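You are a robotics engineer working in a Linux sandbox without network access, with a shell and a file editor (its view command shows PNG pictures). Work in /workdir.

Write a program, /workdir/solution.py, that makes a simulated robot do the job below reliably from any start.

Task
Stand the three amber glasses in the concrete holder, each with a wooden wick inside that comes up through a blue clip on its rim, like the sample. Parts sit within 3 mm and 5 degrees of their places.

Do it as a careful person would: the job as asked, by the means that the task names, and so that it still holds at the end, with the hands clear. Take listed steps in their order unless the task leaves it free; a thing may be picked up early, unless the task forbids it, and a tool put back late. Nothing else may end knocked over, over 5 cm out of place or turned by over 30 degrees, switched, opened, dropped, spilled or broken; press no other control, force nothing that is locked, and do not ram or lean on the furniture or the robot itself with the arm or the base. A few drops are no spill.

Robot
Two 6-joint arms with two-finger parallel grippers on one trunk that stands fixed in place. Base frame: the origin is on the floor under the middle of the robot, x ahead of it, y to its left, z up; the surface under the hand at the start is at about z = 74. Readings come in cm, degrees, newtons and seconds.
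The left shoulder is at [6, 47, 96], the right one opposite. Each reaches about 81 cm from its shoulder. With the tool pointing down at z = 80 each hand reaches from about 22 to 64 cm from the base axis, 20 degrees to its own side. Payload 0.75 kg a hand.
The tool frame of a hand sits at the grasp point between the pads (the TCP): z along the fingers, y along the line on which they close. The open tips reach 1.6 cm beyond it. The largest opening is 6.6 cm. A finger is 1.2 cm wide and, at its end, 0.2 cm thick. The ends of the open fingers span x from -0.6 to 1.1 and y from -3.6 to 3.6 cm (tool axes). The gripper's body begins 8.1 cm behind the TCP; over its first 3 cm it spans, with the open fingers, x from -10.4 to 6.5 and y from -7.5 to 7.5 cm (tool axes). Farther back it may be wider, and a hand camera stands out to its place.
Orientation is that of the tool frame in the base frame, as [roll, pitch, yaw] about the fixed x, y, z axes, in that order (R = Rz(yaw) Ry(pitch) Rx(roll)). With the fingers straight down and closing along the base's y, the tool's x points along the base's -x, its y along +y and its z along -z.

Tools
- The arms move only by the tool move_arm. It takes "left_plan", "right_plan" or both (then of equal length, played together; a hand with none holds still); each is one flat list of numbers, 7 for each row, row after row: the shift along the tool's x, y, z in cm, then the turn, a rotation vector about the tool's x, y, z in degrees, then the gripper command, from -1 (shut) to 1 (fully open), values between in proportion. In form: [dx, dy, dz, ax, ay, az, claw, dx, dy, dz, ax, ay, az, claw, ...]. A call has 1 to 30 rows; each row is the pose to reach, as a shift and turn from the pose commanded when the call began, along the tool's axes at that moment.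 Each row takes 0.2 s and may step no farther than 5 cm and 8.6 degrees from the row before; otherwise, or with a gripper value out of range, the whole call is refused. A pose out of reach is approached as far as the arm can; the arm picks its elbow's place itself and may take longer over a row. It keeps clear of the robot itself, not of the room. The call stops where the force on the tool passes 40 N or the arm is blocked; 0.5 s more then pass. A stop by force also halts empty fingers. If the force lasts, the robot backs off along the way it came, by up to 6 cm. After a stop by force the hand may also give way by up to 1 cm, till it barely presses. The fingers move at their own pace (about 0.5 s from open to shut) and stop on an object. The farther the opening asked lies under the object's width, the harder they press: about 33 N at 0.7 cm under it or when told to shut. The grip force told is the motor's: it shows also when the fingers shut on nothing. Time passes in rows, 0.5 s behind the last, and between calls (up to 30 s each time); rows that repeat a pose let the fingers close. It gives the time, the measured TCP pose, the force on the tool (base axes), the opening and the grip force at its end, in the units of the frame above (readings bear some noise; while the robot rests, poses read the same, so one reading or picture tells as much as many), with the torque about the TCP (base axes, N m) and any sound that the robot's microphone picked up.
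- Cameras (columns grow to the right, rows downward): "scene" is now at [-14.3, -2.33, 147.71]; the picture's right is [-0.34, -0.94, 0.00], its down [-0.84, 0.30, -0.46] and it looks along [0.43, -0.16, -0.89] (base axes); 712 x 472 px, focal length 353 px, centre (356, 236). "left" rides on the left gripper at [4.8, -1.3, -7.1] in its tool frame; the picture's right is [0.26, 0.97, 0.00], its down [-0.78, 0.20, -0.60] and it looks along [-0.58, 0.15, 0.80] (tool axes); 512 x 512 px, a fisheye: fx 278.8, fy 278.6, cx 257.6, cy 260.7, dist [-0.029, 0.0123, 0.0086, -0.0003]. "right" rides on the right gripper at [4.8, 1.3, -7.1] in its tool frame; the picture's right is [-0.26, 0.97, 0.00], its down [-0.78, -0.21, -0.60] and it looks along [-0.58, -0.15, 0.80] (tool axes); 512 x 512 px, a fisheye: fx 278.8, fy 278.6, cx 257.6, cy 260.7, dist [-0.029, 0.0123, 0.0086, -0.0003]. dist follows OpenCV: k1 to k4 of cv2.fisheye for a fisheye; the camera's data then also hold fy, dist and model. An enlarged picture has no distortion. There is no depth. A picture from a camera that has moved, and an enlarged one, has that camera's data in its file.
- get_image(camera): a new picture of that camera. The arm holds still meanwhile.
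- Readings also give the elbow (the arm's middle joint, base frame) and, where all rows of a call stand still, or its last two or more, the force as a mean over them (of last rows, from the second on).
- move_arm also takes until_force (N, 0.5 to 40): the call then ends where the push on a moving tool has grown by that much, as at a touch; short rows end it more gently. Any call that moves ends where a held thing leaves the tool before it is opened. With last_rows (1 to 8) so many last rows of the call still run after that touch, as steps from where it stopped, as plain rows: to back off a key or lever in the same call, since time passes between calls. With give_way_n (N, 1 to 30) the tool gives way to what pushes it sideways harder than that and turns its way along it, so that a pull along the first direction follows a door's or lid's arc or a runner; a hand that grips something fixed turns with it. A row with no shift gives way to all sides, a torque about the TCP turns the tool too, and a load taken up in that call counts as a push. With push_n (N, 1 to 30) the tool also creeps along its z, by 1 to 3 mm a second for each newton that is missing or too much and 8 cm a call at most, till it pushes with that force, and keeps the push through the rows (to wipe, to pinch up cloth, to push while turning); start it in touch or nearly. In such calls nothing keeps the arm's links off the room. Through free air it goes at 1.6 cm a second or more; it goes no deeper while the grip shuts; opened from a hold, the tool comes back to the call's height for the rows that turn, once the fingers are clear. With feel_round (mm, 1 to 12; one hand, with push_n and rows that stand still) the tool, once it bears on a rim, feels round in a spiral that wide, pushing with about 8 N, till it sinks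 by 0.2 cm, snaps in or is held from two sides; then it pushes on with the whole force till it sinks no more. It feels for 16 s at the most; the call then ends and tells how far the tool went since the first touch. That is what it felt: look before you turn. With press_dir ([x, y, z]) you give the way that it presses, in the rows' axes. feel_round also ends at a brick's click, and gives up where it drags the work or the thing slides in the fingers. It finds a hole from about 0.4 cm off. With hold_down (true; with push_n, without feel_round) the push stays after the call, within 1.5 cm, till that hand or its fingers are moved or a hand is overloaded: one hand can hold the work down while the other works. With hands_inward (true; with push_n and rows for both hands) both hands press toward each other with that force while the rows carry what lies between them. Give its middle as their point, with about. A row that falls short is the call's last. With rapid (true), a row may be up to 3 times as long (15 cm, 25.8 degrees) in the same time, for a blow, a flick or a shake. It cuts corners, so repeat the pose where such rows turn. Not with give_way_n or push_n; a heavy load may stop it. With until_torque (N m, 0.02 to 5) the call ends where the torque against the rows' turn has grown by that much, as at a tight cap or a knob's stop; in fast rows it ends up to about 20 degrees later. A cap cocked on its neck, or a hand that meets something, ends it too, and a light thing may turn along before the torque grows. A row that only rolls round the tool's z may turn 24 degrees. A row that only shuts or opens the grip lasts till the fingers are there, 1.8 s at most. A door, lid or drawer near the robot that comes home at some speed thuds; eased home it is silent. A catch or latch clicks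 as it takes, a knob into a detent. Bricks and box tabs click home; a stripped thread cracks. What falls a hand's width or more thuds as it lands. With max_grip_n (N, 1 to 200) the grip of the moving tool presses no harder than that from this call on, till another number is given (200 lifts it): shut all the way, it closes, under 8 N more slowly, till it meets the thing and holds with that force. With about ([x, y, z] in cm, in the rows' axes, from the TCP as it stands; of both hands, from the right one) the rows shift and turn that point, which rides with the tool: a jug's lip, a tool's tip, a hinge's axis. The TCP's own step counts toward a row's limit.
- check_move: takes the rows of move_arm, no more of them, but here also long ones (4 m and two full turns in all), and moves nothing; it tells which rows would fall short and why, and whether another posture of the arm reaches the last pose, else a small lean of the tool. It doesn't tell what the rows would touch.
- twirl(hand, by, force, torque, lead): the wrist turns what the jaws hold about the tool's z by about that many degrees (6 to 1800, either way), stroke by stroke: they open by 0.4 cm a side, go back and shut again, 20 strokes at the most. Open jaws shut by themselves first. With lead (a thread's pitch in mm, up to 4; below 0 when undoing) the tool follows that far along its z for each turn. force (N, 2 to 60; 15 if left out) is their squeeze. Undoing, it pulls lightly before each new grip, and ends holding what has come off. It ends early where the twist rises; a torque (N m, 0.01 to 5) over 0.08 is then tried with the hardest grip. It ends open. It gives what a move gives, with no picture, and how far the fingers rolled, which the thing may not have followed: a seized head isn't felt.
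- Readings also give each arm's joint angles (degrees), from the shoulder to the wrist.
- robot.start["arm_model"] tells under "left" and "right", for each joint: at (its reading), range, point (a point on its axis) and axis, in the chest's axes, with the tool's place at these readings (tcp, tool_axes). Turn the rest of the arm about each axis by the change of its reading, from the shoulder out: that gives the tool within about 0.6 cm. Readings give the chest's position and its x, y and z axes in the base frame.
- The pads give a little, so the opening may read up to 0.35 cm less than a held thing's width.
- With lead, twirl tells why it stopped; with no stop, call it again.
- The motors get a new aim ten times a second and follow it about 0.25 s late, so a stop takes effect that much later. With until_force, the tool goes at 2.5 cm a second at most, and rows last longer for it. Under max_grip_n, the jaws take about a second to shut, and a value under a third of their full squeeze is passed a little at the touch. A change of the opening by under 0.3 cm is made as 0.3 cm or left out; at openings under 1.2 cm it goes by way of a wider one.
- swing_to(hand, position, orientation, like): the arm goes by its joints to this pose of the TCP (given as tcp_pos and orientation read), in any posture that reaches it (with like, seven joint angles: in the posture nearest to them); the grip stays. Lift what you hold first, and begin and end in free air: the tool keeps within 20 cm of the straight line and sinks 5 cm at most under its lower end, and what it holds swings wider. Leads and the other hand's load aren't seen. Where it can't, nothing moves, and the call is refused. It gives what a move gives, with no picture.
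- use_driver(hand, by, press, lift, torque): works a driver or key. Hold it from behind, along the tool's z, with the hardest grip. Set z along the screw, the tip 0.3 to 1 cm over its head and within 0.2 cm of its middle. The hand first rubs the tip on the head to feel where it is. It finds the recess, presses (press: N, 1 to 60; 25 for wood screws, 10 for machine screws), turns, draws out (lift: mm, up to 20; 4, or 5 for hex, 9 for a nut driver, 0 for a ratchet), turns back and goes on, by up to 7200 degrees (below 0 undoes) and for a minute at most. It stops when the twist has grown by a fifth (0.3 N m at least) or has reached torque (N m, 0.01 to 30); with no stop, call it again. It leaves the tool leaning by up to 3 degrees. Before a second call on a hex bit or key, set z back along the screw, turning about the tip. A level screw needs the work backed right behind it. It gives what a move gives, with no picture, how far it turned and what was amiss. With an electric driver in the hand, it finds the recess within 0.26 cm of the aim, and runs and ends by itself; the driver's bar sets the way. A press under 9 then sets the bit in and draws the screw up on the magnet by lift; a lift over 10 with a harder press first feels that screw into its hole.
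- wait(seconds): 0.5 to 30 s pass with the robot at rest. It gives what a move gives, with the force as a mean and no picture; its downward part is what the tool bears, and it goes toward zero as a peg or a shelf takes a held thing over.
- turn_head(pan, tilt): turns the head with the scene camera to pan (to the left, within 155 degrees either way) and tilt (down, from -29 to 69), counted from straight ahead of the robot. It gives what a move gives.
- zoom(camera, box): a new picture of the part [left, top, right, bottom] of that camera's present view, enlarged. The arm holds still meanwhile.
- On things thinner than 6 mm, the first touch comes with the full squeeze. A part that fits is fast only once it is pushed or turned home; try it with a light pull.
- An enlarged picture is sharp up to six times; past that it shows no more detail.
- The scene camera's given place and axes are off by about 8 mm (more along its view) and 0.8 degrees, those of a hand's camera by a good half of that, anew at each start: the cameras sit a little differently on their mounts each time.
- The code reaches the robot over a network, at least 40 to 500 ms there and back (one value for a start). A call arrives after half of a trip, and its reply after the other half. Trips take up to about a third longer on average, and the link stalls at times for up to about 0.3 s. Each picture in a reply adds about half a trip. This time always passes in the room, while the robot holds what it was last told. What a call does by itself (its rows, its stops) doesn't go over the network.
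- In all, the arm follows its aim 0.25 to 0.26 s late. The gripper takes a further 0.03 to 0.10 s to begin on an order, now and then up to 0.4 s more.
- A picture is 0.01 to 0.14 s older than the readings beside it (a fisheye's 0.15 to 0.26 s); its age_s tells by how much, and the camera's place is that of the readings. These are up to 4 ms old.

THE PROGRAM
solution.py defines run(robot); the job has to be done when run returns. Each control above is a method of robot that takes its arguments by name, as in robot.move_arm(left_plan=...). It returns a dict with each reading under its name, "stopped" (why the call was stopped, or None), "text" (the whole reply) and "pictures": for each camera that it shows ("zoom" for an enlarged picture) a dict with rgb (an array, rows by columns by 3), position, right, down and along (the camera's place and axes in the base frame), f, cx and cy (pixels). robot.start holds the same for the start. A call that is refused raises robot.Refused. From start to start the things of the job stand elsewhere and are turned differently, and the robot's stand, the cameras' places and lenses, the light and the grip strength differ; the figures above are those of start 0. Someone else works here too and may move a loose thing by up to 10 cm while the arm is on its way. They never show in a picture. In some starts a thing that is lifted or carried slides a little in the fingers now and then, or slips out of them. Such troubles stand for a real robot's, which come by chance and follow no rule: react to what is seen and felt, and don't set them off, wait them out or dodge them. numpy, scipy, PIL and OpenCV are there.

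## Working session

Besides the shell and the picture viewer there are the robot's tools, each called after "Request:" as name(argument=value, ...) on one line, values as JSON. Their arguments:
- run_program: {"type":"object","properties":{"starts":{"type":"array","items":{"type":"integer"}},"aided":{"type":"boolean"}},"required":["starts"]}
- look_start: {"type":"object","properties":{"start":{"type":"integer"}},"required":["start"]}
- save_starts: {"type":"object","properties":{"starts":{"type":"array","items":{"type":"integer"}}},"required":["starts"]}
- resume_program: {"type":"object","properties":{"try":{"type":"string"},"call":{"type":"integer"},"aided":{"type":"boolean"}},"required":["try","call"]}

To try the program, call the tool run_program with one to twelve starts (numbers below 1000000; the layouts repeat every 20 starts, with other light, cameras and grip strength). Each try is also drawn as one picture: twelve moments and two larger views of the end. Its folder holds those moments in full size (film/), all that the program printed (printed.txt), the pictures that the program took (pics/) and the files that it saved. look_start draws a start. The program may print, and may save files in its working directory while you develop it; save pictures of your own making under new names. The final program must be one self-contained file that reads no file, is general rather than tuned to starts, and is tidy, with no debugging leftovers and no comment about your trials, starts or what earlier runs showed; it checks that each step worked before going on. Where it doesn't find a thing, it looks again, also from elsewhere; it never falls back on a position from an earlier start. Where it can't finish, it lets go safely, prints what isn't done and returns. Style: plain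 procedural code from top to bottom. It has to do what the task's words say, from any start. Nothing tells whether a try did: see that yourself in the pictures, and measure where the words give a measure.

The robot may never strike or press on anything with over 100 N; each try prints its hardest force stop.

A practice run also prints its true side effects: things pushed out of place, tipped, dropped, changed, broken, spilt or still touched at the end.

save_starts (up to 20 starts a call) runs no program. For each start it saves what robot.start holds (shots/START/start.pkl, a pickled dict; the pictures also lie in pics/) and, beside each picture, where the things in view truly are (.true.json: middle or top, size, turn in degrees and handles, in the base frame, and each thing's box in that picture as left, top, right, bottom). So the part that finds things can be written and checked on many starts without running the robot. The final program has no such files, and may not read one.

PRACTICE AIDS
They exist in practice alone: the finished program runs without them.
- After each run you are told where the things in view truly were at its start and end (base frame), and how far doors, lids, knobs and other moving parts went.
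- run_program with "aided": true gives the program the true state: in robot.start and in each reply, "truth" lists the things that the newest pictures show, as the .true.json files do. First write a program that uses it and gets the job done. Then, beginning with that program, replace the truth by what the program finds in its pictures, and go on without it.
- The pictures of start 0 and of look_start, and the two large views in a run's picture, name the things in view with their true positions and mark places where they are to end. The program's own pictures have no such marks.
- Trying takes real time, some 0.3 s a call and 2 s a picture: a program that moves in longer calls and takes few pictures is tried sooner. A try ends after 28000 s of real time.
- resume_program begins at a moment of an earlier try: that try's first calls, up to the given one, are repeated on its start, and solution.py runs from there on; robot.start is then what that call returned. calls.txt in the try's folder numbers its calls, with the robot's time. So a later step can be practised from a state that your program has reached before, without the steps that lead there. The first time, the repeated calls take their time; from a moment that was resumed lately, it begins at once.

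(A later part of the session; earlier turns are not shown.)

View /workdir/view/a.png

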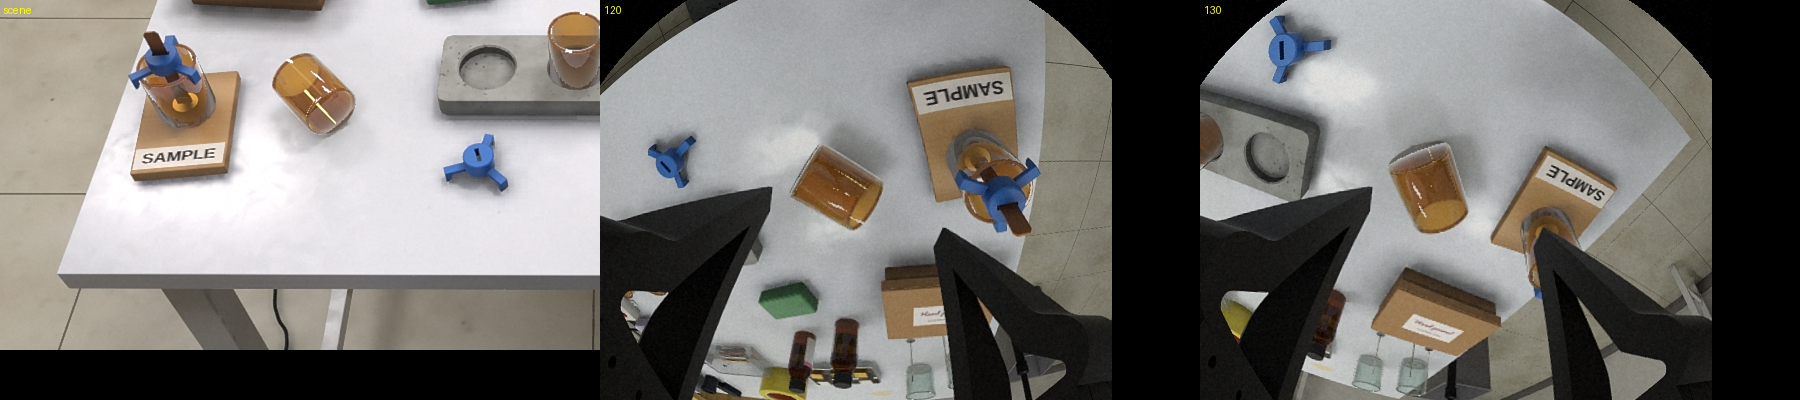

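```bash
cd /workdir; ls; wc -l src/*.py; cat build.sh; cat src/p1.py
```

```text
__pycache__
an_lag.py
an_lag2.py
build.sh
cal.pkl
clipfit.py
explore_lib.py
fingerfit.py
items.pkl
mont.py
old
pics
plot.py
runs
shots
solution.py
src
start0
t_c.py
t_cal.py
t_d.py
t_e.py
t_f.py
t_g.py
t_h.py
t_plan.py
t_r.py
t_r2.py
t_r3.py
t_reg.py
t_s.py
t_sample.py
t_scene.py
t_seat.py
t_sum.py
t_t.py
t_v.py
t_w.py
tools.py
tune_lag.py
view
vis.py
   42 src/collect.py
   32 src/dev.py
   18 src/drop.py
  266 src/p1.py
  366 src/p2.py
  207 src/p3.py
  514 src/p4.py
   16 src/stairs.py
 1461 total
#!/bin/sh
cd /workdir && cat src/p1.py src/p2.py src/p3.py src/p4.py src/dev.py > solution.py && python3 -m py_compile solution.py && (python3 -m pyflakes solution.py 2>/dev/null | head; true)
"""Stand three glasses in the holder and give each a wick and a clip.

Lengths are in cm and angles in degrees. A pose is a 4 x 4 matrix in the base frame.
"""
import cv2
import numpy as np
from numpy.linalg import inv, norm
from scipy.optimize import least_squares
from scipy.spatial.transform import Rotation

TABLE = 74.0
UP = np.array([0.0, 0.0, 1.0])


# ---------------------------------------------------------------- geometry

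def frame(rotation=None, position=(0, 0, 0)):
    pose = np.eye(4)
    pose[:3, 3] = position
    if rotation is not None:
        pose[:3, :3] = rotation
    return pose


def turn(axis, angle):
    """Rotation matrix about axis 0, 1 or 2; an array of angles gives an array of matrices."""
    c, s = np.cos(np.radians(angle)), np.sin(np.radians(angle))
    i, j = (axis + 1) % 3, (axis + 2) % 3
    matrix = np.zeros(np.shape(angle) + (3, 3))
    matrix[..., axis, axis] = 1
    matrix[..., i, i] = matrix[..., j, j] = c
    matrix[..., j, i], matrix[..., i, j] = s, -s
    return matrix


def upright(x, y, z, yaw=0.0):
    return frame(turn(2, yaw), (x, y, z))


def raised(pose, height):
    return frame(position=height * UP) @ pose


def put(pose, points):
    return np.asarray(points, float) @ pose[:3, :3].T + pose[:3, 3]


def nudge(pose, step):
    """Shift and turn a pose along its own axes."""
    return pose @ frame(Rotation.from_rotvec(step[3:], degrees=True).as_matrix(), step[:3])


def step_between(a, b):
    change = inv(a) @ b
    return np.r_[change[:3, 3], Rotation.from_matrix(change[:3, :3]).as_rotvec(degrees=True)]


def wrap(angle, period=360):
    return (angle + period / 2) % period - period / 2


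def heading(vector):
    return np.degrees(np.arctan2(vector[..., 1], vector[..., 0]))


def yaw_of(pose):
    return heading(pose[:3, 0])


def lean_of(pose):
    return np.degrees(np.arccos(np.clip(pose[2, 2], -1, 1)))


def apart(a, b):
    """Level distance between two poses."""
    return norm(a[:2, 3] - b[:2, 3])


# ---------------------------------------------------------------- the arms

ELBOW = np.array([5.955, 0.0, 30.0])
FOREARM = 30.0
WRIST_TO_TCP = 19.975
STRETCH = 59.6                        # farthest that the wrist is sent from the shoulder
FULL_GAP = 6.6
FINGERS_DOWN = np.diag([-1.0, 1.0, -1.0])
DRAG = np.array([0.28, 0.62, 0.42, 0.12, 0.13, 0.28])   # how far friction makes each joint trail


def forward(arm, q):
    side = arm['side']
    upper = turn(2, side * q[0]) @ turn(1, q[1])
    lower = upper @ turn(1, q[2])
    tool = lower @ turn(2, side * q[3]) @ turn(1, q[4]) @ turn(2, side * q[5])
    return frame(tool, arm['shoulder'] + upper @ ELBOW + lower[:, 2] * FOREARM + tool[:, 2] * WRIST_TO_TCP)


def wrist_of(arm, pose):
    return pose[..., :3, 3] - pose[..., :3, 2] * WRIST_TO_TCP - arm['shoulder']


def inverse(arm, pose):
    """Joint angles, elbow up, for one pose or an array of poses; out of reach the arm stretches."""
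    wrist = wrist_of(arm, pose)
    upper, crook = norm(ELBOW), np.arctan2(ELBOW[0], ELBOW[2])
    span = np.minimum(norm(wrist, axis=-1), STRETCH + 0.6)
    bend = np.arccos((span ** 2 - upper ** 2 - FOREARM ** 2) / (2 * upper * FOREARM))
    slope = np.arctan2(norm(wrist[..., :2], axis=-1), wrist[..., 2])
    shoulder = np.degrees(slope - np.arctan2(FOREARM * np.sin(bend), upper + FOREARM * np.cos(bend)) - crook)
    elbow, waist = np.degrees(bend + crook), heading(wrist)
    rest = turn(1, -shoulder - elbow) @ turn(2, -waist) @ pose[..., :3, :3]
    pitch = np.degrees(np.arccos(np.clip(rest[..., 2, 2], -1, 1)))
    roll, spin = heading(rest[..., :, 2]), heading(rest[..., 2, :] * [-1, 1, 1])
    side = arm['side']
    return np.stack([side * waist, shoulder, elbow, side * roll, pitch, side * spin], -1)


def hand_axes(azimuth, tilt, roll=0.0):
    """Fingers down, leaning forward by tilt along the azimuth, with the camera behind them."""
    return turn(2, azimuth) @ turn(1, -np.asarray(tilt)) @ turn(0, roll) @ FINGERS_DOWN


def hand_angles(pose):
    return Rotation.from_matrix(pose[:3, :3] @ FINGERS_DOWN).as_euler('ZYX', degrees=True) * [1, -1, 1]


def read_pose(arm, reply):
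    axes = Rotation.from_euler('xyz', reply[arm['hand'] + '_orientation'], degrees=True).as_matrix()
    return frame(axes, reply[arm['hand'] + '_tcp_pos'])


def take_readings(arm, reply):
    arm['q'] = inverse(arm, read_pose(arm, reply))
    arm['gap'] = reply[arm['hand'] + '_finger_gap']


def make_arm(robot, hand):
    side = 1 if hand == 'right' else -1
    lens = Rotation.from_euler('ZXZ', [14.85 * side - 90, 36.7, 180], degrees=True).as_matrix()
    arm = dict(hand=hand, side=side, shoulder=np.array([6.0, -47.0 * side, 96.0]), claw=1.0, load=None,
               lags=[], way=np.zeros(6), zero=np.zeros(6), mount=frame(lens, (4.8, 1.28 * side, -7.1)))
    take_readings(arm, robot.start)
    return arm


def tool_pose(arm):
    """Where the tool truly is: the readings, corrected by the joints' zero errors."""
    return forward(arm, arm['q'] + arm['zero'])


def anchor(robot, arm):
    """Make the commanded pose a known one, at the start and after a stopped call."""
    pose = forward(arm, arm['q'] + expected_lag(arm, arm['q'][None], np.zeros((1, 6)))[0])
    angles = Rotation.from_matrix(pose[:3, :3]).as_euler('xyz', degrees=True)
    reply = robot.swing_to(hand=arm['hand'], position=pose[:3, 3].tolist(), orientation=angles.tolist(),
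                           like=np.insert(arm['q'], 2, 0).tolist())
    arm['sent'], arm['way'] = pose, np.zeros(6)
    take_readings(arm, reply)


def usual_lag(q, way):
    """Friction against the way of each joint, and the sag of shoulder and elbow."""
    reach = norm(ELBOW) * np.sin(np.radians(q[:, 1] + 11)) + FOREARM * np.sin(np.radians(q[:, 1] + q[:, 2]))
    lag = way * DRAG
    lag[:, 1] -= 0.027 * reach - 0.2
    lag[:, 2] -= 0.55
    return lag


def expected_lag(arm, q, way):
    """Command minus reading for joints that move in the given ways, learnt from the earlier moves."""
    lag = usual_lag(q, way)
    if not arm['lags']:
        return lag
    seen_q, seen_way, seen_lag = map(np.array, zip(*arm['lags'][-90:]))
    surprise = seen_lag - usual_lag(seen_q, seen_way)
    count = len(seen_q)
    distance = norm(np.r_[seen_q, q][:, None] - seen_q, axis=2)
    alike = 1 + 0.5 * np.exp(-0.5 * (distance / 45) ** 2) + 0.6 * np.exp(-distance / 8)
    for j in range(6):
        ways = np.r_[seen_way[:, j], way[:, j]]
        kernel = alike * (1 + 0.3 * ways[:, None] * ways[:count])
        lag[:, j] += kernel[count:] @ np.linalg.solve(kernel[:count] + np.eye(count), surprise[:, j])
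    return lag


def send(robot, arm, poses, **options):
    """Play commanded poses, a row each. Tells whether all of them were played."""
    for first in range(0, len(poses), 30):
        batch = poses[first:first + 30]
        rows = [float(v) for pose in batch for v in (*step_between(arm['sent'], pose), arm['claw'])]
        reply = robot.move_arm(**{arm['hand'] + '_plan': rows}, **options)
        take_readings(arm, reply)
        arm['sent'] = batch[-1]
        if reply['stopped']:
            print('The', arm['hand'], 'arm was stopped:', reply['stopped'])
            anchor(robot, arm)
            return False
    return True


def follow(robot, arm, poses, learn=True):
    """Lead the tool through true poses, commanding each joint ahead by what it will trail."""
    q = inverse(arm, np.array(poses)) - arm['zero']
    ways = [arm['way']] * 3
    for change in np.diff(np.r_[[arm['q']], q, [q[-1]] * 4], axis=0):
        ways.append(np.clip(ways[-1] + change / 0.04, -1, 1))
    ways = np.array(ways)
    eased = (ways[:-3] + ways[1:-2] + ways[2:-1] + ways[3:]) / 4
    q = np.r_[[arm['q']] * 2, q, [q[-1]] * 2]
    command = q + expected_lag(arm, q, eased)
    arm['way'] = ways[-1]
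    done = send(robot, arm, [forward(arm, c) for c in command])
    if done and learn:
        arm['lags'].append((arm['q'], arm['way'], command[-1] - arm['q']))
    return done


def blend(arm, a, b, shares):
    """Poses between two poses; the wrist goes straight, which keeps it within reach."""
    shares = np.asarray(shares)[:, None]
    angles = hand_angles(a) * (1 - shares) + hand_angles(b) * shares
    wrist = wrist_of(arm, a) * (1 - shares) + wrist_of(arm, b) * shares
    return [frame(axes, arm['shoulder'] + w + axes[:, 2] * WRIST_TO_TCP)
            for axes, w in zip(hand_axes(*angles.T), wrist)]


def glide(robot, arm, goals, pace=3.0, learn=True):
    """Go by way of the goals, easing in and out, at no more than pace cm a row."""
    poses = [tool_pose(arm)]
    for goal in goals:
        ends = blend(arm, poses[-1], goal, np.linspace(0, 1, 9))
        steps = np.array([step_between(a, b) for a, b in zip(ends, ends[1:])])
        rows = 8 * max(norm(steps[:, :3], axis=1).max() / pace, norm(steps[:, 3:], axis=1).max() / 6)
        count = int(1.57 * rows) + 2
        poses += blend(arm, poses[-1], goal, 0.5 - 0.5 * np.cos(np.pi * np.arange(1, count + 1) / count))
    return follow(robot, arm, poses[1:], learn)


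def home_in(robot, arm, goal, within, tip=np.eye(4)):
    """Come down onto a pose in two stages, again and again until the readings put the tip there."""
    for again in range(5):
        heights = (1.8, 0.8, 0) if again else (0.8, 0)
        if not all(glide(robot, arm, [raised(goal, height)], 1.0) for height in heights):
            return False
        if apart(tool_pose(arm) @ tip, goal @ tip) < within * (1 + again / 4):
            break
    return True


def set_fingers(robot, arm, gap, **options):
    arm['claw'] = float(np.clip(2 * gap / FULL_GAP - 1, -1, 1))
    return send(robot, arm, [arm['sent']] * (5 if gap == 0 else 2), **options)


def within_reach(arm, pose):
    """The pose, drawn in toward the shoulder if it lies beyond reach."""
    wrist = wrist_of(arm, pose)
    level = np.sqrt(max((STRETCH - 1) ** 2 - wrist[2] ** 2, 1))
    pull = min(level / norm(wrist[:2]), 1) - 1
    return frame(position=(*wrist[:2] * pull, 0)) @ pose


def park_pose(arm):
    return frame(hand_axes(0, 0), (34, -42 * arm['side'], TABLE + 29))
```

```bash
cd /workdir; cat src/p2.py
```

```text
# ---------------------------------------------------------------- shapes
# Every thing has its origin in the middle of its top. An outline is a set of edge points, each
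# with its direction, its outward side and the colour contrast to be expected across it.

HEIGHT = dict(holder=2.2, glass=5.8, wick=9.3, clip=2.2)
POCKETS = (-8.2, 0.0, 8.2)
POCKET_DEPTH = 1.0
GLASS_RADIUS = 2.5
GLASS_FLOOR = 0.55
RACK_FLOOR = 0.8
RACK_TOP = 1.8
CLIP_ON_RIM = 1.4                     # from the clip's top down to where it bears

DARKER = -np.ones(3) / 3
CONCRETE = np.array([0.3, 0.3, -1.6])
AMBER = np.array([1.0, 0.0, -1.0])
WOOD = np.array([0.9, -1.1, -0.1])
ANY_COLOUR = np.zeros(3)

SIZE = dict(holder=[12.52, 3.99, 2.64], glass=[2.5, 2.23, 2.24, 5.3], wick=[0.6, 0.08, 0.16, 0.35, 8.45, 1.115, 9.17],
            clip=[1.345, 1.38, 1.05, 0.395, 3.11, 2.61, 1.75, 2.92, 0.75, 0.195],
            fingers=[-0.13, 0.87, 0.0, 0.19, 1.6, -1.93, 1.93, 0.5, 2.3])


def join(outlines):
    return [np.concatenate(column) for column in zip(*outlines)]


def only(outline, wanted):
    return [column[wanted] for column in outline]


def circle(radius, z, count=32, x=0.0):
    angle = np.arange(count) * 2 * np.pi / count
    return np.stack([x + radius * np.cos(angle), radius * np.sin(angle), np.full(count, z)], 1)


def box(xs, ys, zs):
    return np.array([(x, y, z) for x in xs for y in ys for z in zs], float)


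def ring_edge(radius, z, contrast, count=60, x=0.0):
    outward = circle(1, 0, count)
    return circle(radius, z, count, x), np.cross(UP, outward), outward, np.tile(contrast, (count, 1))


def straight_edge(a, b, outward, contrast, count):
    a, b = np.array(a, float), np.array(b, float)
    points = a + (b - a) * (np.arange(count)[:, None] + 0.5) / count
    return [points] + [np.tile(v, (count, 1)) for v in ((b - a) / norm(b - a), outward, contrast)]


def silhouette(solids, eye, contrast, pitch, covers=()):
    """Outline of a union of convex solids as seen from the eye, less what the covers hide."""
    ahead = np.concatenate(solids).mean(0) - eye
    ahead /= norm(ahead)
    across = np.linalg.svd(ahead[None])[2][1:]
    hulls = []
    for corners in list(solids) + list(covers):
        flat = (corners - eye) @ across.T / ((corners - eye) @ ahead)[:, None]
        order = cv2.convexHull(np.float32(flat * 1000), returnPoints=False)[:, 0]
        flat, sides = flat[order], flat[np.roll(order, -1)] - flat[order]
        normals = sides[:, ::-1] * [1, -1] / norm(sides, axis=1)[:, None]
        hulls.append((corners[order], flat, normals, norm(sides, axis=1)))
    outlines = []
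    for i, (corners, _, normals, lengths) in enumerate(hulls[:len(solids)]):
        ends = np.r_[0, np.cumsum(lengths)]
        run = np.arange(0, ends[-1], pitch / norm(corners.mean(0) - eye))
        k = np.searchsorted(ends, run, 'right') - 1
        along, outward = (np.roll(corners, -1, 0) - corners)[k], normals[k] @ across
        points = corners[k] + along * ((run - ends[k]) / lengths[k])[:, None]
        beside = points + 0.03 * outward - eye
        beside = beside @ across.T / (beside @ ahead)[:, None]
        free = np.ones(len(points), bool)
        for _, flat, walls, _ in hulls[:i] + hulls[i + 1:]:
            free &= (beside @ walls.T > (flat * walls).sum(1)).any(1)
        along = along / norm(along, axis=1)[:, None]
        outlines.append((points[free], along[free], outward[free], np.tile(contrast, (free.sum(), 1))))
    return join(outlines)


def holder_outline(eye):
    a, b, r = SIZE['holder']
    outlines = [ring_edge(r, 0, DARKER / 0.08, x=x) for x in POCKETS]
    for s in (-1, 1):
        # A side that faces the eye is darker than the top, and the top is darker than the table.
        outlines.append(straight_edge((-11.5, s * b, 0), (11.5, s * b, 0), (0, s, 0),
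                                      (CONCRETE if s * eye[1] < b else -DARKER) / 0.08, 70))
        outlines.append(straight_edge((s * a, -3, 0), (s * a, 3, 0), (s, 0, 0),
                                      (CONCRETE if s * eye[0] < a else -DARKER) / 0.08, 36))
    return join(outlines)


def glass_outline(eye):
    """The rim's two edges, and the floor as far as it shows through the mouth."""
    outer, inner, floor, depth = SIZE['glass']
    ring = ring_edge(floor, -depth, AMBER / 0.15)
    mouth = ring[0] + (eye - ring[0]) * depth / (eye[2] + depth)
    return join([ring_edge(outer, 0, AMBER / 0.22, 120), ring_edge(inner, 0, -AMBER / 0.15, 40),
                 only(ring, norm(mouth, axis=1) < inner - 0.2)])


def held_wick_outline(eye):
    w, t, cut, drop, length, disc, depth = SIZE['wick']
    strip = np.r_[box((-w, w), (-t, t), (-length, -drop)), box((cut - w, w - cut), (-t, t), (0,))]
    return join([silhouette([strip], eye, (WOOD + DARKER / 3) / 0.08, 0.06),
                 silhouette([circle(disc, -depth)], eye, ANY_COLOUR, 0.06, [box((-w, w), (-t, t), (-depth, 0))])])


def wick_outline(eye):
    """A rack or a glass may hide the near half of the foot."""
    outline = held_wick_outline(eye)
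    return only(outline, outline[3].any(1) | (outline[0][:, :2] @ eye[:2] < 0))


def wick_end_outline(eye):
    """The part that stands out above a clip."""
    outline = held_wick_outline(eye)
    return only(outline, outline[0][:, 2] > -2.4)


def clip_solids():
    hub, under, top, w, reach, inner, knee, toe, a, b = SIZE['clip']
    solids = [np.r_[circle(hub, -under), circle(hub, -0.08), circle(hub - 0.08, 0)]]
    hook = np.r_[box((-w, w), (inner, reach), (-top, -knee)), box((-w, w), (toe, reach), (-2.2,))]
    for angle in (0, 120, 240):
        solids += [solid @ turn(2, angle).T for solid in (box((-w, w), (1, reach), (-under, -top)), hook)]
    return solids


def clip_outline(eye):
    return silhouette(clip_solids(), eye, -AMBER / 0.2, 0.08)


def finger_outline(eye):
    xa, xb, ya, yb, z, xc, xd, yc, yd = SIZE['fingers']
    finger = np.r_[box((xa, xb), (ya, yb), (z,)), box((xc, xd), (yc, yd), (-3.5,))] + [0, FULL_GAP / 2, 0]
    outline = join([silhouette([finger * [1, s, 1]], eye, DARKER / 0.25, 0.06) for s in (-1, 1)])
    return only(outline, outline[0][:, 2] > -2.6)


OUTLINE = dict(holder=holder_outline, glass=glass_outline, wick=wick_outline, clip=clip_outline)


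# ---------------------------------------------------------------- pictures

def make_view(picture, camera):
    """A picture with its camera's pose; colours are taken relative to the white of the table."""
    rgb = cv2.GaussianBlur(picture['rgb'].astype(np.float32), (0, 0), 0.7)
    brightness = rgb.mean(2)
    rgb /= np.median(rgb[brightness >= np.percentile(brightness, 75)], axis=0)
    return dict(picture, rgb=rgb, clear=np.ones(brightness.shape, np.float32), camera=camera)


def project(view, points):
    """Pixels of points in the base frame."""
    local = (points - view['camera'][:3, 3]) @ view['camera'][:3, :3]
    if view.get('model') == 'fisheye':
        radius = norm(local[..., :2], axis=-1) + 1e-9
        angle = np.arctan2(radius, local[..., 2])
        scale = angle * np.polyval([*view['dist'][::-1], 1], np.minimum(angle, 1.3) ** 2) / radius
    else:
        scale = 1 / np.maximum(local[..., 2], 1e-3)
    return local[..., :2] * scale[..., None] * [view['f'], view.get('fy', view['f'])] + [view['cx'], view['cy']]


def sample(image, pixels):
    return cv2.remap(image, np.float32(pixels), None, cv2.INTER_LINEAR, borderMode=cv2.BORDER_CONSTANT)


def covered(view, solids):
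    """The view with the places of some convex solids left out."""
    clear = view['clear'].copy()
    shares = np.linspace(0, 1, 5)[:, None, None, None]
    for solid in solids:
        pixels = project(view, (solid * shares + solid[:, None] * (1 - shares)).reshape(-1, 3))
        hull = cv2.convexHull(np.int32(np.round(pixels)))
        cv2.fillConvexPoly(clear, hull, 0)
        cv2.polylines(clear, [hull], True, 0, 5)
    return dict(view, clear=clear)


def finger_solids(gap):
    """Both fingers in the tool frame, slice by slice."""
    xa, xb, ya, yb, z, xc, xd, yc, yd = SIZE['fingers']
    tip, root = box((xa, xb), (ya, yb), (z,)), box((xc, xd), (yc, yd), (-3.5,))
    cuts = [tip + (root - tip) * share + [0, gap / 2, 0] for share in np.linspace(0, 1.5, 7)]
    return [np.r_[a, b] * [1, s, 1] for a, b in zip(cuts, cuts[1:]) for s in (-1, 1)]


def hand_view(arm, picture):
    tool = tool_pose(arm)
    return covered(make_view(picture, tool @ arm['mount']), [put(tool, s) for s in finger_solids(arm['gap'])])


def fit(view, outline, guess, doubt, search):
    """Draw an outline onto the edges of a picture.

    The doubt says how far the guess may be off along and about each of its axes, the search how far
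    (cm) edges are sought. Gives the pose and the share of the visible outline that lies on edges.
    """
    pose, stiffness = guess, np.diag(1 / np.square(np.array(doubt, float)))
    widest = max(search * view['f'] / norm(guess[:3, 3] - view['camera'][:3, 3]), 2)
    for spread in np.r_[np.geomspace(widest, 1.2, int(2.5 * np.log(widest)) + 1), 1, 1]:
        points, along, outward, contrast = outline(put(inv(pose), view['camera'][:3, 3]))
        pixels = project(view, put(pose, points))
        normal = (project(view, put(pose, points + 0.01 * along)) - pixels)[:, ::-1] * [1, -1]
        normal *= np.sign((normal * (project(view, put(pose, points + 0.01 * outward)) - pixels)).sum(1))[:, None]
        normal /= norm(normal, axis=1)[:, None] + 1e-12

        offsets = np.arange(-int(5 * spread) - 8, int(5 * spread) + 9) / 2
        spots = pixels[:, None] + offsets[:, None] * normal[:, None]
        colours, clear = sample(view['rgb'], spots), sample(view['clear'], spots) > 0.99
        change = (colours[:, :-4] - colours[:, 4:]) / (colours[:, abs(offsets) < 4].mean(1, keepdims=True) + 0.1)
        strength = np.where(contrast.any(1)[:, None], (change * contrast[:, None]).sum(2), norm(change, axis=2) / 0.15)
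        before, here, after = strength[:, :-2], strength[:, 1:-1], strength[:, 2:]
        edges = np.clip(here, 0, 1) ** 2 * (here >= before) * (here > after) * clear[:, 3:-3]
        places = offsets[3:-3] + 0.25 * np.clip((before - after) / np.minimum(before - 2 * here + after, -1e-9), -1, 1)

        slopes = np.stack([((project(view, put(nudge(pose, 1e-3 * axis), points)) - pixels) * normal).sum(1) / 1e-3
                           for axis in np.eye(6)], 1)
        strayed, step = step_between(guess, pose), np.zeros(6)
        for _ in range(4):
            pull = edges * np.exp(-0.5 * ((places - (slopes @ step)[:, None]) / spread) ** 2)
            total = pull.sum(1)
            trust = total / (total + 0.15)
            weighted = slopes.T * trust / (2 * spread) ** 2
            aims = (pull * places).sum(1) / (total + 1e-9)
            step = np.linalg.solve(weighted @ slopes + stiffness, weighted @ aims - stiffness @ strayed)
        pose = nudge(pose, step)
    seen = clear[:, len(offsets) // 2]
    view['fit'] = dict(pixels=pixels, normal=normal, trust=trust, seen=seen, miss=aims - slopes @ step, slopes=slopes, points=points, outline=outline)  # DEV
    hits = (trust > 0.6) / (1 + ((aims - slopes @ step) / 1.5) ** 2)
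    return pose, hits[seen].sum() / max(seen.sum(), 0.2 * len(seen))


# ---------------------------------------------------------------- finding things

def grid(centre, half, cell):
    xs, ys = (c + np.arange(-h, h + cell / 2, cell) for c, h in zip(centre, np.broadcast_to(half, 2)))
    return np.stack(np.meshgrid(xs, ys, [0.0], indexing='ij'), -1)[:, :, 0]


def colour_map(view, contrast):
    return np.log(view['rgb'] + 0.1) @ np.float32(contrast)


def peaks(scores, places, least, spacing):
    """The places of the best scores, best first, with their cells."""
    scores, found = scores.copy(), []
    while scores.max() > least and len(found) < 20:
        cell = np.unravel_index(scores.argmax(), scores.shape)
        found.append((places[cell], scores[cell], cell))
        scores[norm(places - places[cell], axis=2) < spacing] = least
    return found


def spot_holder(view, centre, half, yaws):
    """Rough pose of the holder, by matching its outline to the picture as seen from above."""
    cell, top = 0.25, TABLE + HEIGHT['holder']
    places = grid(centre, np.add(half, 14), cell) + top * UP
    pixels = project(view, places)
    slope = np.array(np.gradient(cv2.GaussianBlur(sample(colour_map(view, DARKER), pixels), (0, 0), 1.2)))
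    slope *= (cv2.erode(sample(view['clear'], pixels), np.ones((5, 5))) > 0.99) / (norm(slope, axis=0) + 0.02)
    best = []
    for yaw in yaws:
        points, _, outward, contrast = holder_outline(put(inv(upright(*centre[:2], top, yaw)), view['camera'][:3, 3]))
        rows, columns = np.int32(np.round(points @ turn(2, yaw).T / cell) + 56).T[:2]
        inward = outward @ turn(2, yaw).T * np.sign(contrast[:, 2:])
        score = 0
        for axis in (0, 1):
            kernel = np.zeros((113, 113), np.float32)
            np.add.at(kernel, (rows, columns), inward[:, axis] / len(points))
            score = score + cv2.matchTemplate(slope[axis], kernel, cv2.TM_CCORR)
        row, column = np.unravel_index(score.argmax(), score.shape)
        best.append((score.max(), upright(*places[row + 56, column + 56], yaw)))
    return max(best, key=lambda entry: entry[0])[1]


def spot_glasses(view, centre, half, top):
    """Rims: thin rings that are more amber, darker or (in glare) brighter than both their sides."""
    cell, margin = 0.1, 30
    places = grid(centre, np.add(half, margin * cell), cell) + top * UP
    pixels = project(view, places)
    amber, dark = (sample(colour_map(view, contrast), pixels) for contrast in (AMBER, DARKER))
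    maps = np.array([amber / 0.15, dark / 0.15, -dark / 0.1])
    rows, columns = np.subtract(amber.shape, 2 * margin)
    score = 0
    for ray in circle(1, 0, 36):
        inner, rim, outer = (maps[:, a:a + rows, b:b + columns] for a, b in
                             (margin + np.int32(np.round(radius * ray[:2] / cell)) for radius in (2.1, 2.4, 2.7)))
        score = score + np.clip((rim - np.maximum(inner, outer)).max(0), 0, 1) / 36
    core = (slice(margin, -margin),) * 2
    score = score * np.clip(cv2.blur(amber, (31, 31))[core] / 0.15, 0, 1)
    return [(upright(*place), value) for place, value, _ in peaks(score, places[core], 0.3, 4)]


def spot_wicks(view, centre, half, top):
    """Wicks: upright brown strips that end at the given height."""
    places = grid(centre, half, 0.12) + top * UP
    sideways = np.cross(places - view['camera'][:3, 3], UP)
    sideways *= 0.9 / (norm(sideways, axis=2, keepdims=True) + 1e-9)
    wood, score = colour_map(view, WOOD), 0
    for z, weight in [(z, 0.1) for z in np.linspace(-7.6, -0.9, 8)] + [(-0.2, 0.2), (0.7, -0.15), (1.3, -0.15)]:
        left, middle, right = (sample(wood, project(view, places + z * UP + s * sideways)) for s in (-1, 0, 1))
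        ridge = np.minimum((middle - np.minimum(np.maximum(left, right), 0.38)) / 0.15, (middle - 0.2) / 0.2)
        score = score + weight * np.clip(ridge, 0, 1) * (middle > np.minimum(left, right) + 0.05)
    return [(upright(*place), value) for place, value, _ in peaks(cv2.blur(score, (2, 2)), places, 0.5, 1.5)]


def spot_clips(view, centre, half, top):
    """Clips: blue patches of the size of a hub and its arms."""
    places = grid(centre, np.add(half, 3), 0.15) + (top - 0.8) * UP
    blue = np.float32(sample(colour_map(view, -AMBER), project(view, places)) > 0.45)
    score = cv2.GaussianBlur(blue, (0, 0), 8)[20:-20, 20:-20]
    return [(upright(*place[:2], top), value) for place, value, _ in peaks(score, places[20:-20, 20:-20], 0.3, 4)]


SPOT = dict(glass=spot_glasses, wick=spot_wicks, clip=spot_clips)



def clip_yaw(view, pose):
    """The three arms give the turn to within 120 degrees."""
    angles = np.arange(0, 360, 5)
    spots = turn(2, angles) @ np.array([(0, r, -1.1) for r in (1.9, 2.3, 2.7)]).T
    blue = sample(colour_map(view, -AMBER), project(view, put(pose, spots.transpose(0, 2, 1)))) > 0.45
    return pose @ upright(0, 0, 0, np.degrees(np.angle(blue.sum(1) @ np.exp(3j * np.radians(angles)))) / 3)


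def clip_slot(view, pose):
    """Of the three ways in which the arms fit, the one with the slot along x."""
    poses = [pose @ upright(0, 0, 0, yaw) for yaw in (0, 120, 240)]
    top = np.median(sample(view['rgb'], project(view, put(pose, circle(1.1, 0)))[None])[0], axis=0)
    slot = box((-0.65, -0.5, -0.35, 0.35, 0.5, 0.65), (-0.08, 0, 0.08), (0,))
    return max(poses, key=lambda p: abs(sample(view['rgb'], project(view, put(p, slot))[None]) - top).sum())


def best_fit(view, outline, guesses, doubt, search):
    return max((fit(view, outline, guess, doubt, search) for guess in guesses), key=lambda found: found[1])


def refine(view, kind, pose):
    """Exact pose of a thing from its rough place, with the quality of the match."""
    if kind == 'glass':
        return fit(view, glass_outline, pose, (1, 1, 0.4, 3, 3, 0.1), 0.5)
    if kind == 'clip':
        pose, quality = fit(view, clip_outline, clip_yaw(view, pose), (1, 1, 0.4, 4, 4, 20), 0.6)
        return clip_slot(view, pose), quality
    turned = [pose @ upright(0, 0, 0, yaw) for yaw in range(0, 180, 30)]
    return best_fit(view, wick_outline, turned, (0.7, 0.7, 0.25, 0.7, 0.7, 25), 0.2)


def find(view, kind, guess, half, least):
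    """Things of a kind within half cm of the guess and at its height, the clearest first."""
    places = [guess] + [pose for pose, _ in SPOT[kind](view, guess[:2, 3], half, guess[2, 3])]
    found = []
    for pose, quality in sorted((refine(view, kind, place) for place in places), key=lambda entry: -entry[1]):
        if quality > least and abs(pose[2, 3] - guess[2, 3]) < 1.2 and all(apart(pose, p) > 2.5 for p in found):
            found.append(pose)
    return found


def find_holder(view, centre, half, yaws, doubt):
    pose, _ = fit(view, holder_outline, spot_holder(view, centre, half, yaws), doubt, 1.2)
    return fit(view, holder_outline, pose, doubt, 0.5)
```

```bash
cd /workdir; cat src/p3.py
```

```text
# ---------------------------------------------------------------- planning
# The bench holds the arms, the holder's pose and the things. A thing has a kind, a pose and, once
# it is in its place, the number of its pocket as its seat.

AZIMUTHS = np.arange(-180, 180, 10)
TILTS = np.arange(0, 40, 5)
GRIP_POINT = np.array([0.37, 0.0, 1.1])
GRIP = dict(glass=dict(depth=1.7, width=4.92, wide=6.6, loose=6.0, force=22),
            wick=dict(depth=0.9, width=0.1, wide=2.8, loose=2.2, force=25),
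            clip=dict(depth=0.35, width=2.5, wide=4.4, loose=4.0, force=18))
RADIUS = dict(glass=2.5, wick=0.7, clip=3.1)
SEATED_TOP = dict(glass=HEIGHT['glass'] - POCKET_DEPTH,
                  wick=GLASS_FLOOR + HEIGHT['wick'] - POCKET_DEPTH,
                  clip=HEIGHT['glass'] + CLIP_ON_RIM - POCKET_DEPTH)
ABOVE_ALL = TABLE + 15


def seat_pose(bench, seat, kind):
    return raised(upright(*put(bench['holder'], (POCKETS[seat], 0, 0))), SEATED_TOP[kind])


def seated(bench, seat, kind):
    return next((thing for thing in bench['things'] if thing['seat'] == seat and thing['kind'] == kind), None)


def on_holder(bench, pose):
    return all(abs(put(inv(bench['holder']), pose[:3, 3])[:2]) < SIZE['holder'][:2])


def stack_at(bench, pose):
    return [thing for thing in bench['things'] if apart(thing['pose'], pose) < 2]


def obstacles(bench, spared=()):
    """Everything on the table as upright cylinders: x, y, top and radius."""
    rows = [(*put(bench['holder'], (x, 0, 0)), 4.6) for x in (-10, -5, 0, 5, 10)] + bench['fixtures']
    return np.array(rows + [(*thing['pose'][:3, 3], RADIUS[thing['kind']]) for thing in bench['things']
                            if not any(thing is other for other in spared)])


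def hand_points(gap):
    """Points on those sides of the hand that can meet something."""
    return np.concatenate(finger_solids(gap) + [box((-3, 0, 3), np.linspace(-7.5, 7.5, 9), (-8.1,)),
                                                box((4, 6.8), (-3, -1, 1, 3), (-6.4, -8.7, -11)),
                                                box((-10.4, -8, -5.5), (-2.5, 0, 2.5), (-8.1,))])


def clearance(poses, points, blocks):
    """For each pose, the least distance of its points from the cylinders."""
    points = np.einsum('...ij,nj->...ni', poses[..., :3, :3], points) + poses[..., None, :3, 3]
    least = np.full(points.shape[:-2], np.inf)
    for x, y, top, radius in blocks:
        beside = np.hypot(points[..., 0] - x, points[..., 1] - y) - radius
        least = np.minimum(least, np.maximum(beside, points[..., 2] - top).min(-1))
    return least


def grip_pose(kind, pose, azimuth, tilt):
    """The tool's pose on a thing; arrays of angles give an array of poses."""
    axes = hand_axes(azimuth, tilt)
    depth = GRIP[kind]['depth'] - 0.4 * np.sin(np.radians(tilt))
    poses = np.tile(np.eye(4), axes.shape[:-2] + (1, 1))
    poses[..., :3, :3] = axes
    poses[..., :3, 3] = pose[:3, 3] - np.multiply.outer(depth, UP) - axes @ GRIP_POINT
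    return poses


def grip_costs(bench, kind, pose, spared):
    """How awkward it is to hold a thing at this place, for each arm, tilt and azimuth."""
    poses = grip_pose(kind, pose, AZIMUTHS, TILTS[:, None])
    room = clearance(poses, hand_points(GRIP[kind]['wide']), obstacles(bench, spared))
    costs = []
    for arm in bench['arms']:
        q = inverse(arm, poses)
        stretch = np.maximum(*(norm(wrist_of(arm, raised(poses, lift)), axis=-1) for lift in (0, 7)))
        twist = wrap(AZIMUTHS - arm['side'] * q[..., 0])
        cost = ((TILTS[:, None] / 25) ** 2 + (twist / 90) ** 2 + np.maximum(stretch - 55.5, 0) ** 2 / 5
                + np.maximum(2.2 - room, 0) ** 2 * 1.5)
        for setback in bench['setbacks']:
            if setback['kind'] == kind and setback['arm'] is arm and apart(setback['pose'], pose) < 2.5:
                cost += 4 * np.exp(-(wrap(AZIMUTHS - setback['azimuth']) / 25) ** 2
                                   - ((TILTS[:, None] - setback['tilt']) / 15) ** 2)
        possible = ((stretch < STRETCH - 0.8) & (stretch > 24) & (room > 0.4) & (abs(twist) < 115)
                    & (abs(AZIMUTHS) < 165) & (q[..., 1] < 67) & (q[..., 4] > 20) & (q[..., 4] < 112))
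        costs.append(np.where(possible, cost, np.inf))
    return np.array(costs)


def pick_costs(costs, kind, yaw):
    """A wick is taken by its faces, so the hand must stand about in its plane."""
    askew = abs(wrap(AZIMUTHS - yaw, 180))
    return costs + np.where(askew < 22, (askew / 12) ** 2, np.inf) if kind == 'wick' else costs


def best_move(picks, places, turns):
    """The cheapest way from one place to another, the hand turning by one of the given angles."""
    turns = np.asarray(turns)
    ends = np.int32(np.round(wrap(AZIMUTHS[:, None] + turns) / 10 + 18)) % len(AZIMUTHS)
    total = picks[..., None] + places[..., ends]
    arm, tilt, start, way = np.unravel_index(total.argmin(), total.shape)
    return dict(cost=total.min(), arm=arm, tilt=TILTS[tilt], start=AZIMUTHS[start],
                end=wrap(AZIMUTHS[start] + turns[way]))


def final_turns(bench, seat, kind, yaw):
    """A clip's slot must end along its wick; glasses and wicks may end turned anyhow."""
    if kind != 'clip':
        return AZIMUTHS
    return yaw_of(seated(bench, seat, 'wick')['pose']) - yaw + np.array([0, 180])


def free_spots(bench, thing):
    """Bare places on the near side of the holder for setting a thing down: some in the middle, some close by."""
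    places = grid((bench['holder'][0, 3] - 13, 0), (6, 38), 2).reshape(-1, 3) + TABLE * UP
    patch = places[:, None] + np.concatenate([circle(radius, 0, 16) for radius in (1, 2.5, 4)])
    colours = sample(bench['scene']['rgb'], project(bench['scene'], patch))
    bare = ((colours.min(2) > 0.5) & (np.ptp(colours, axis=2) < 0.2)).all(1)
    blocks = obstacles(bench, [thing])
    room = (norm(places[:, None, :2] - blocks[:, :2], axis=2) - blocks[:, 3]).min(1)
    spots = []
    for y, count in ((0, 5), (thing['pose'][1, 3], 2)):
        merit = (bare & (room > 4)) * (150 + 2 * np.minimum(room, 7) - abs(places[:, 1] - y) - 0.3 * places[:, 0])
        spots += [place for place, _, _ in peaks(merit[None], places[None], 0, 5)[:count]]
    return [upright(*place[:2], TABLE + HEIGHT[thing['kind']]) for place in np.unique(spots, axis=0)]


def plan_move(bench, thing, seat):
    """The next move of a thing toward a seat: straight there, or to a spot for another grip.

    Without a seat the thing is only set aside.
    """
    kind, yaw = thing['kind'], yaw_of(thing['pose'])
    picks = pick_costs(grip_costs(bench, kind, thing['pose'], [thing] + stack_at(bench, thing['pose'])), kind, yaw)
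    for number, arm in enumerate(bench['arms']):
        if arm['load'] is thing:
            azimuth, _, _ = hand_angles(tool_pose(arm))
            tilt = hand_angles(inv(thing['pose'] @ upright(0, 0, 0, -yaw)) @ tool_pose(arm))[1]
            picks[:] = np.inf
            picks[number, abs(TILTS - tilt).argmin(), abs(wrap(AZIMUTHS - azimuth)).argmin()] = 0
    best = dict(cost=np.inf)
    if seat is not None:
        target = seat_pose(bench, seat, kind)
        places = grip_costs(bench, kind, target, [thing] + stack_at(bench, target))
        best = dict(best_move(picks, places, final_turns(bench, seat, kind, yaw)), seat=seat, place=target)
    for spot in free_spots(bench, thing) if best['cost'] > 6 else []:
        there = grip_costs(bench, kind, spot, [thing])
        for angle in AZIMUTHS[::2]:
            first = best_move(picks, there, [angle])
            cost = first['cost'] + 5
            if seat is not None:
                cost += best_move(pick_costs(there, kind, first['end']), places,
                                  final_turns(bench, seat, kind, yaw + angle))['cost']
            if cost < best['cost']:
                best = dict(first, cost=cost, seat=None, place=spot)
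    return best


def view_pose(arm, point, height, swing=0, extra=0):
    """A pose from which the hand's camera sees a point from some height above it."""
    for tilt in range(0, 45, 5):
        axes = hand_axes(heading(point - arm['shoulder']) + swing, min(tilt + extra, 40))
        ray = axes @ [-0.4, 0, 0.92]
        pose = frame(axes, point + ray * height / ray[2] - axes @ arm['mount'][:3, 3])
        if norm(wrist_of(arm, pose)) < STRETCH - 1.5:
            break
    return within_reach(arm, raised(pose, max(ABOVE_ALL - pose[2, 3], 0)))


def travel(robot, bench, arm, goal):
    """Rise, cross over at the lowest clear height and sink to the goal."""
    start, load = tool_pose(arm), arm['load']
    points, lowest = hand_points(arm['gap']), ABOVE_ALL * (apart(start, goal) > 3)
    if load:
        foot = np.concatenate([circle(max(RADIUS[load['kind']], 1.1) * share, -HEIGHT[load['kind']], 12) for share in (0, 0.5, 1)])
        points, lowest = np.r_[points, put(arm['hold'], foot)], 0
    blocks = np.r_[obstacles(bench, [load]), [(0, 0, TABLE, 200)]]
    for height in np.arange(max(min(start[2, 3], goal[2, 3]), lowest), TABLE + 30, 0.7):
        ends = [raised(pose, max(height - pose[2, 3], 0)) for pose in (start, goal)]
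        ends = [pose if norm(wrist_of(arm, pose)) < STRETCH else within_reach(arm, pose) for pose in ends]
        if clearance(np.array(blend(arm, *ends, np.linspace(0, 1, 30))), points, blocks).min() > 1.6:
            break
    return glide(robot, arm, ends + [goal], 2.5 if load else 4.0)


def park(robot, bench, arm):
    if apart(tool_pose(arm), park_pose(arm)) > 3:
        travel(robot, bench, arm, park_pose(arm))


def call_arm(robot, bench, arm):
    """One arm works at a time; the other waits at the side."""
    for other in bench['arms']:
        if other is not arm:
            park(robot, bench, other)
    return arm


def aim_camera(robot, bench, point, height, swing=0, extra=0, arm=None):
    """Bring an empty hand, the nearer one unless told which, to where its camera sees a point."""
    empty = [other for other in bench['arms'] if not other['load']]
    arm = call_arm(robot, bench, arm or min(empty, key=lambda other: norm(point - other['shoulder'])))
    if arm['claw'] < 1:
        set_fingers(robot, arm, FULL_GAP)
    travel(robot, bench, arm, view_pose(arm, point, height, swing, extra))
    return arm
```

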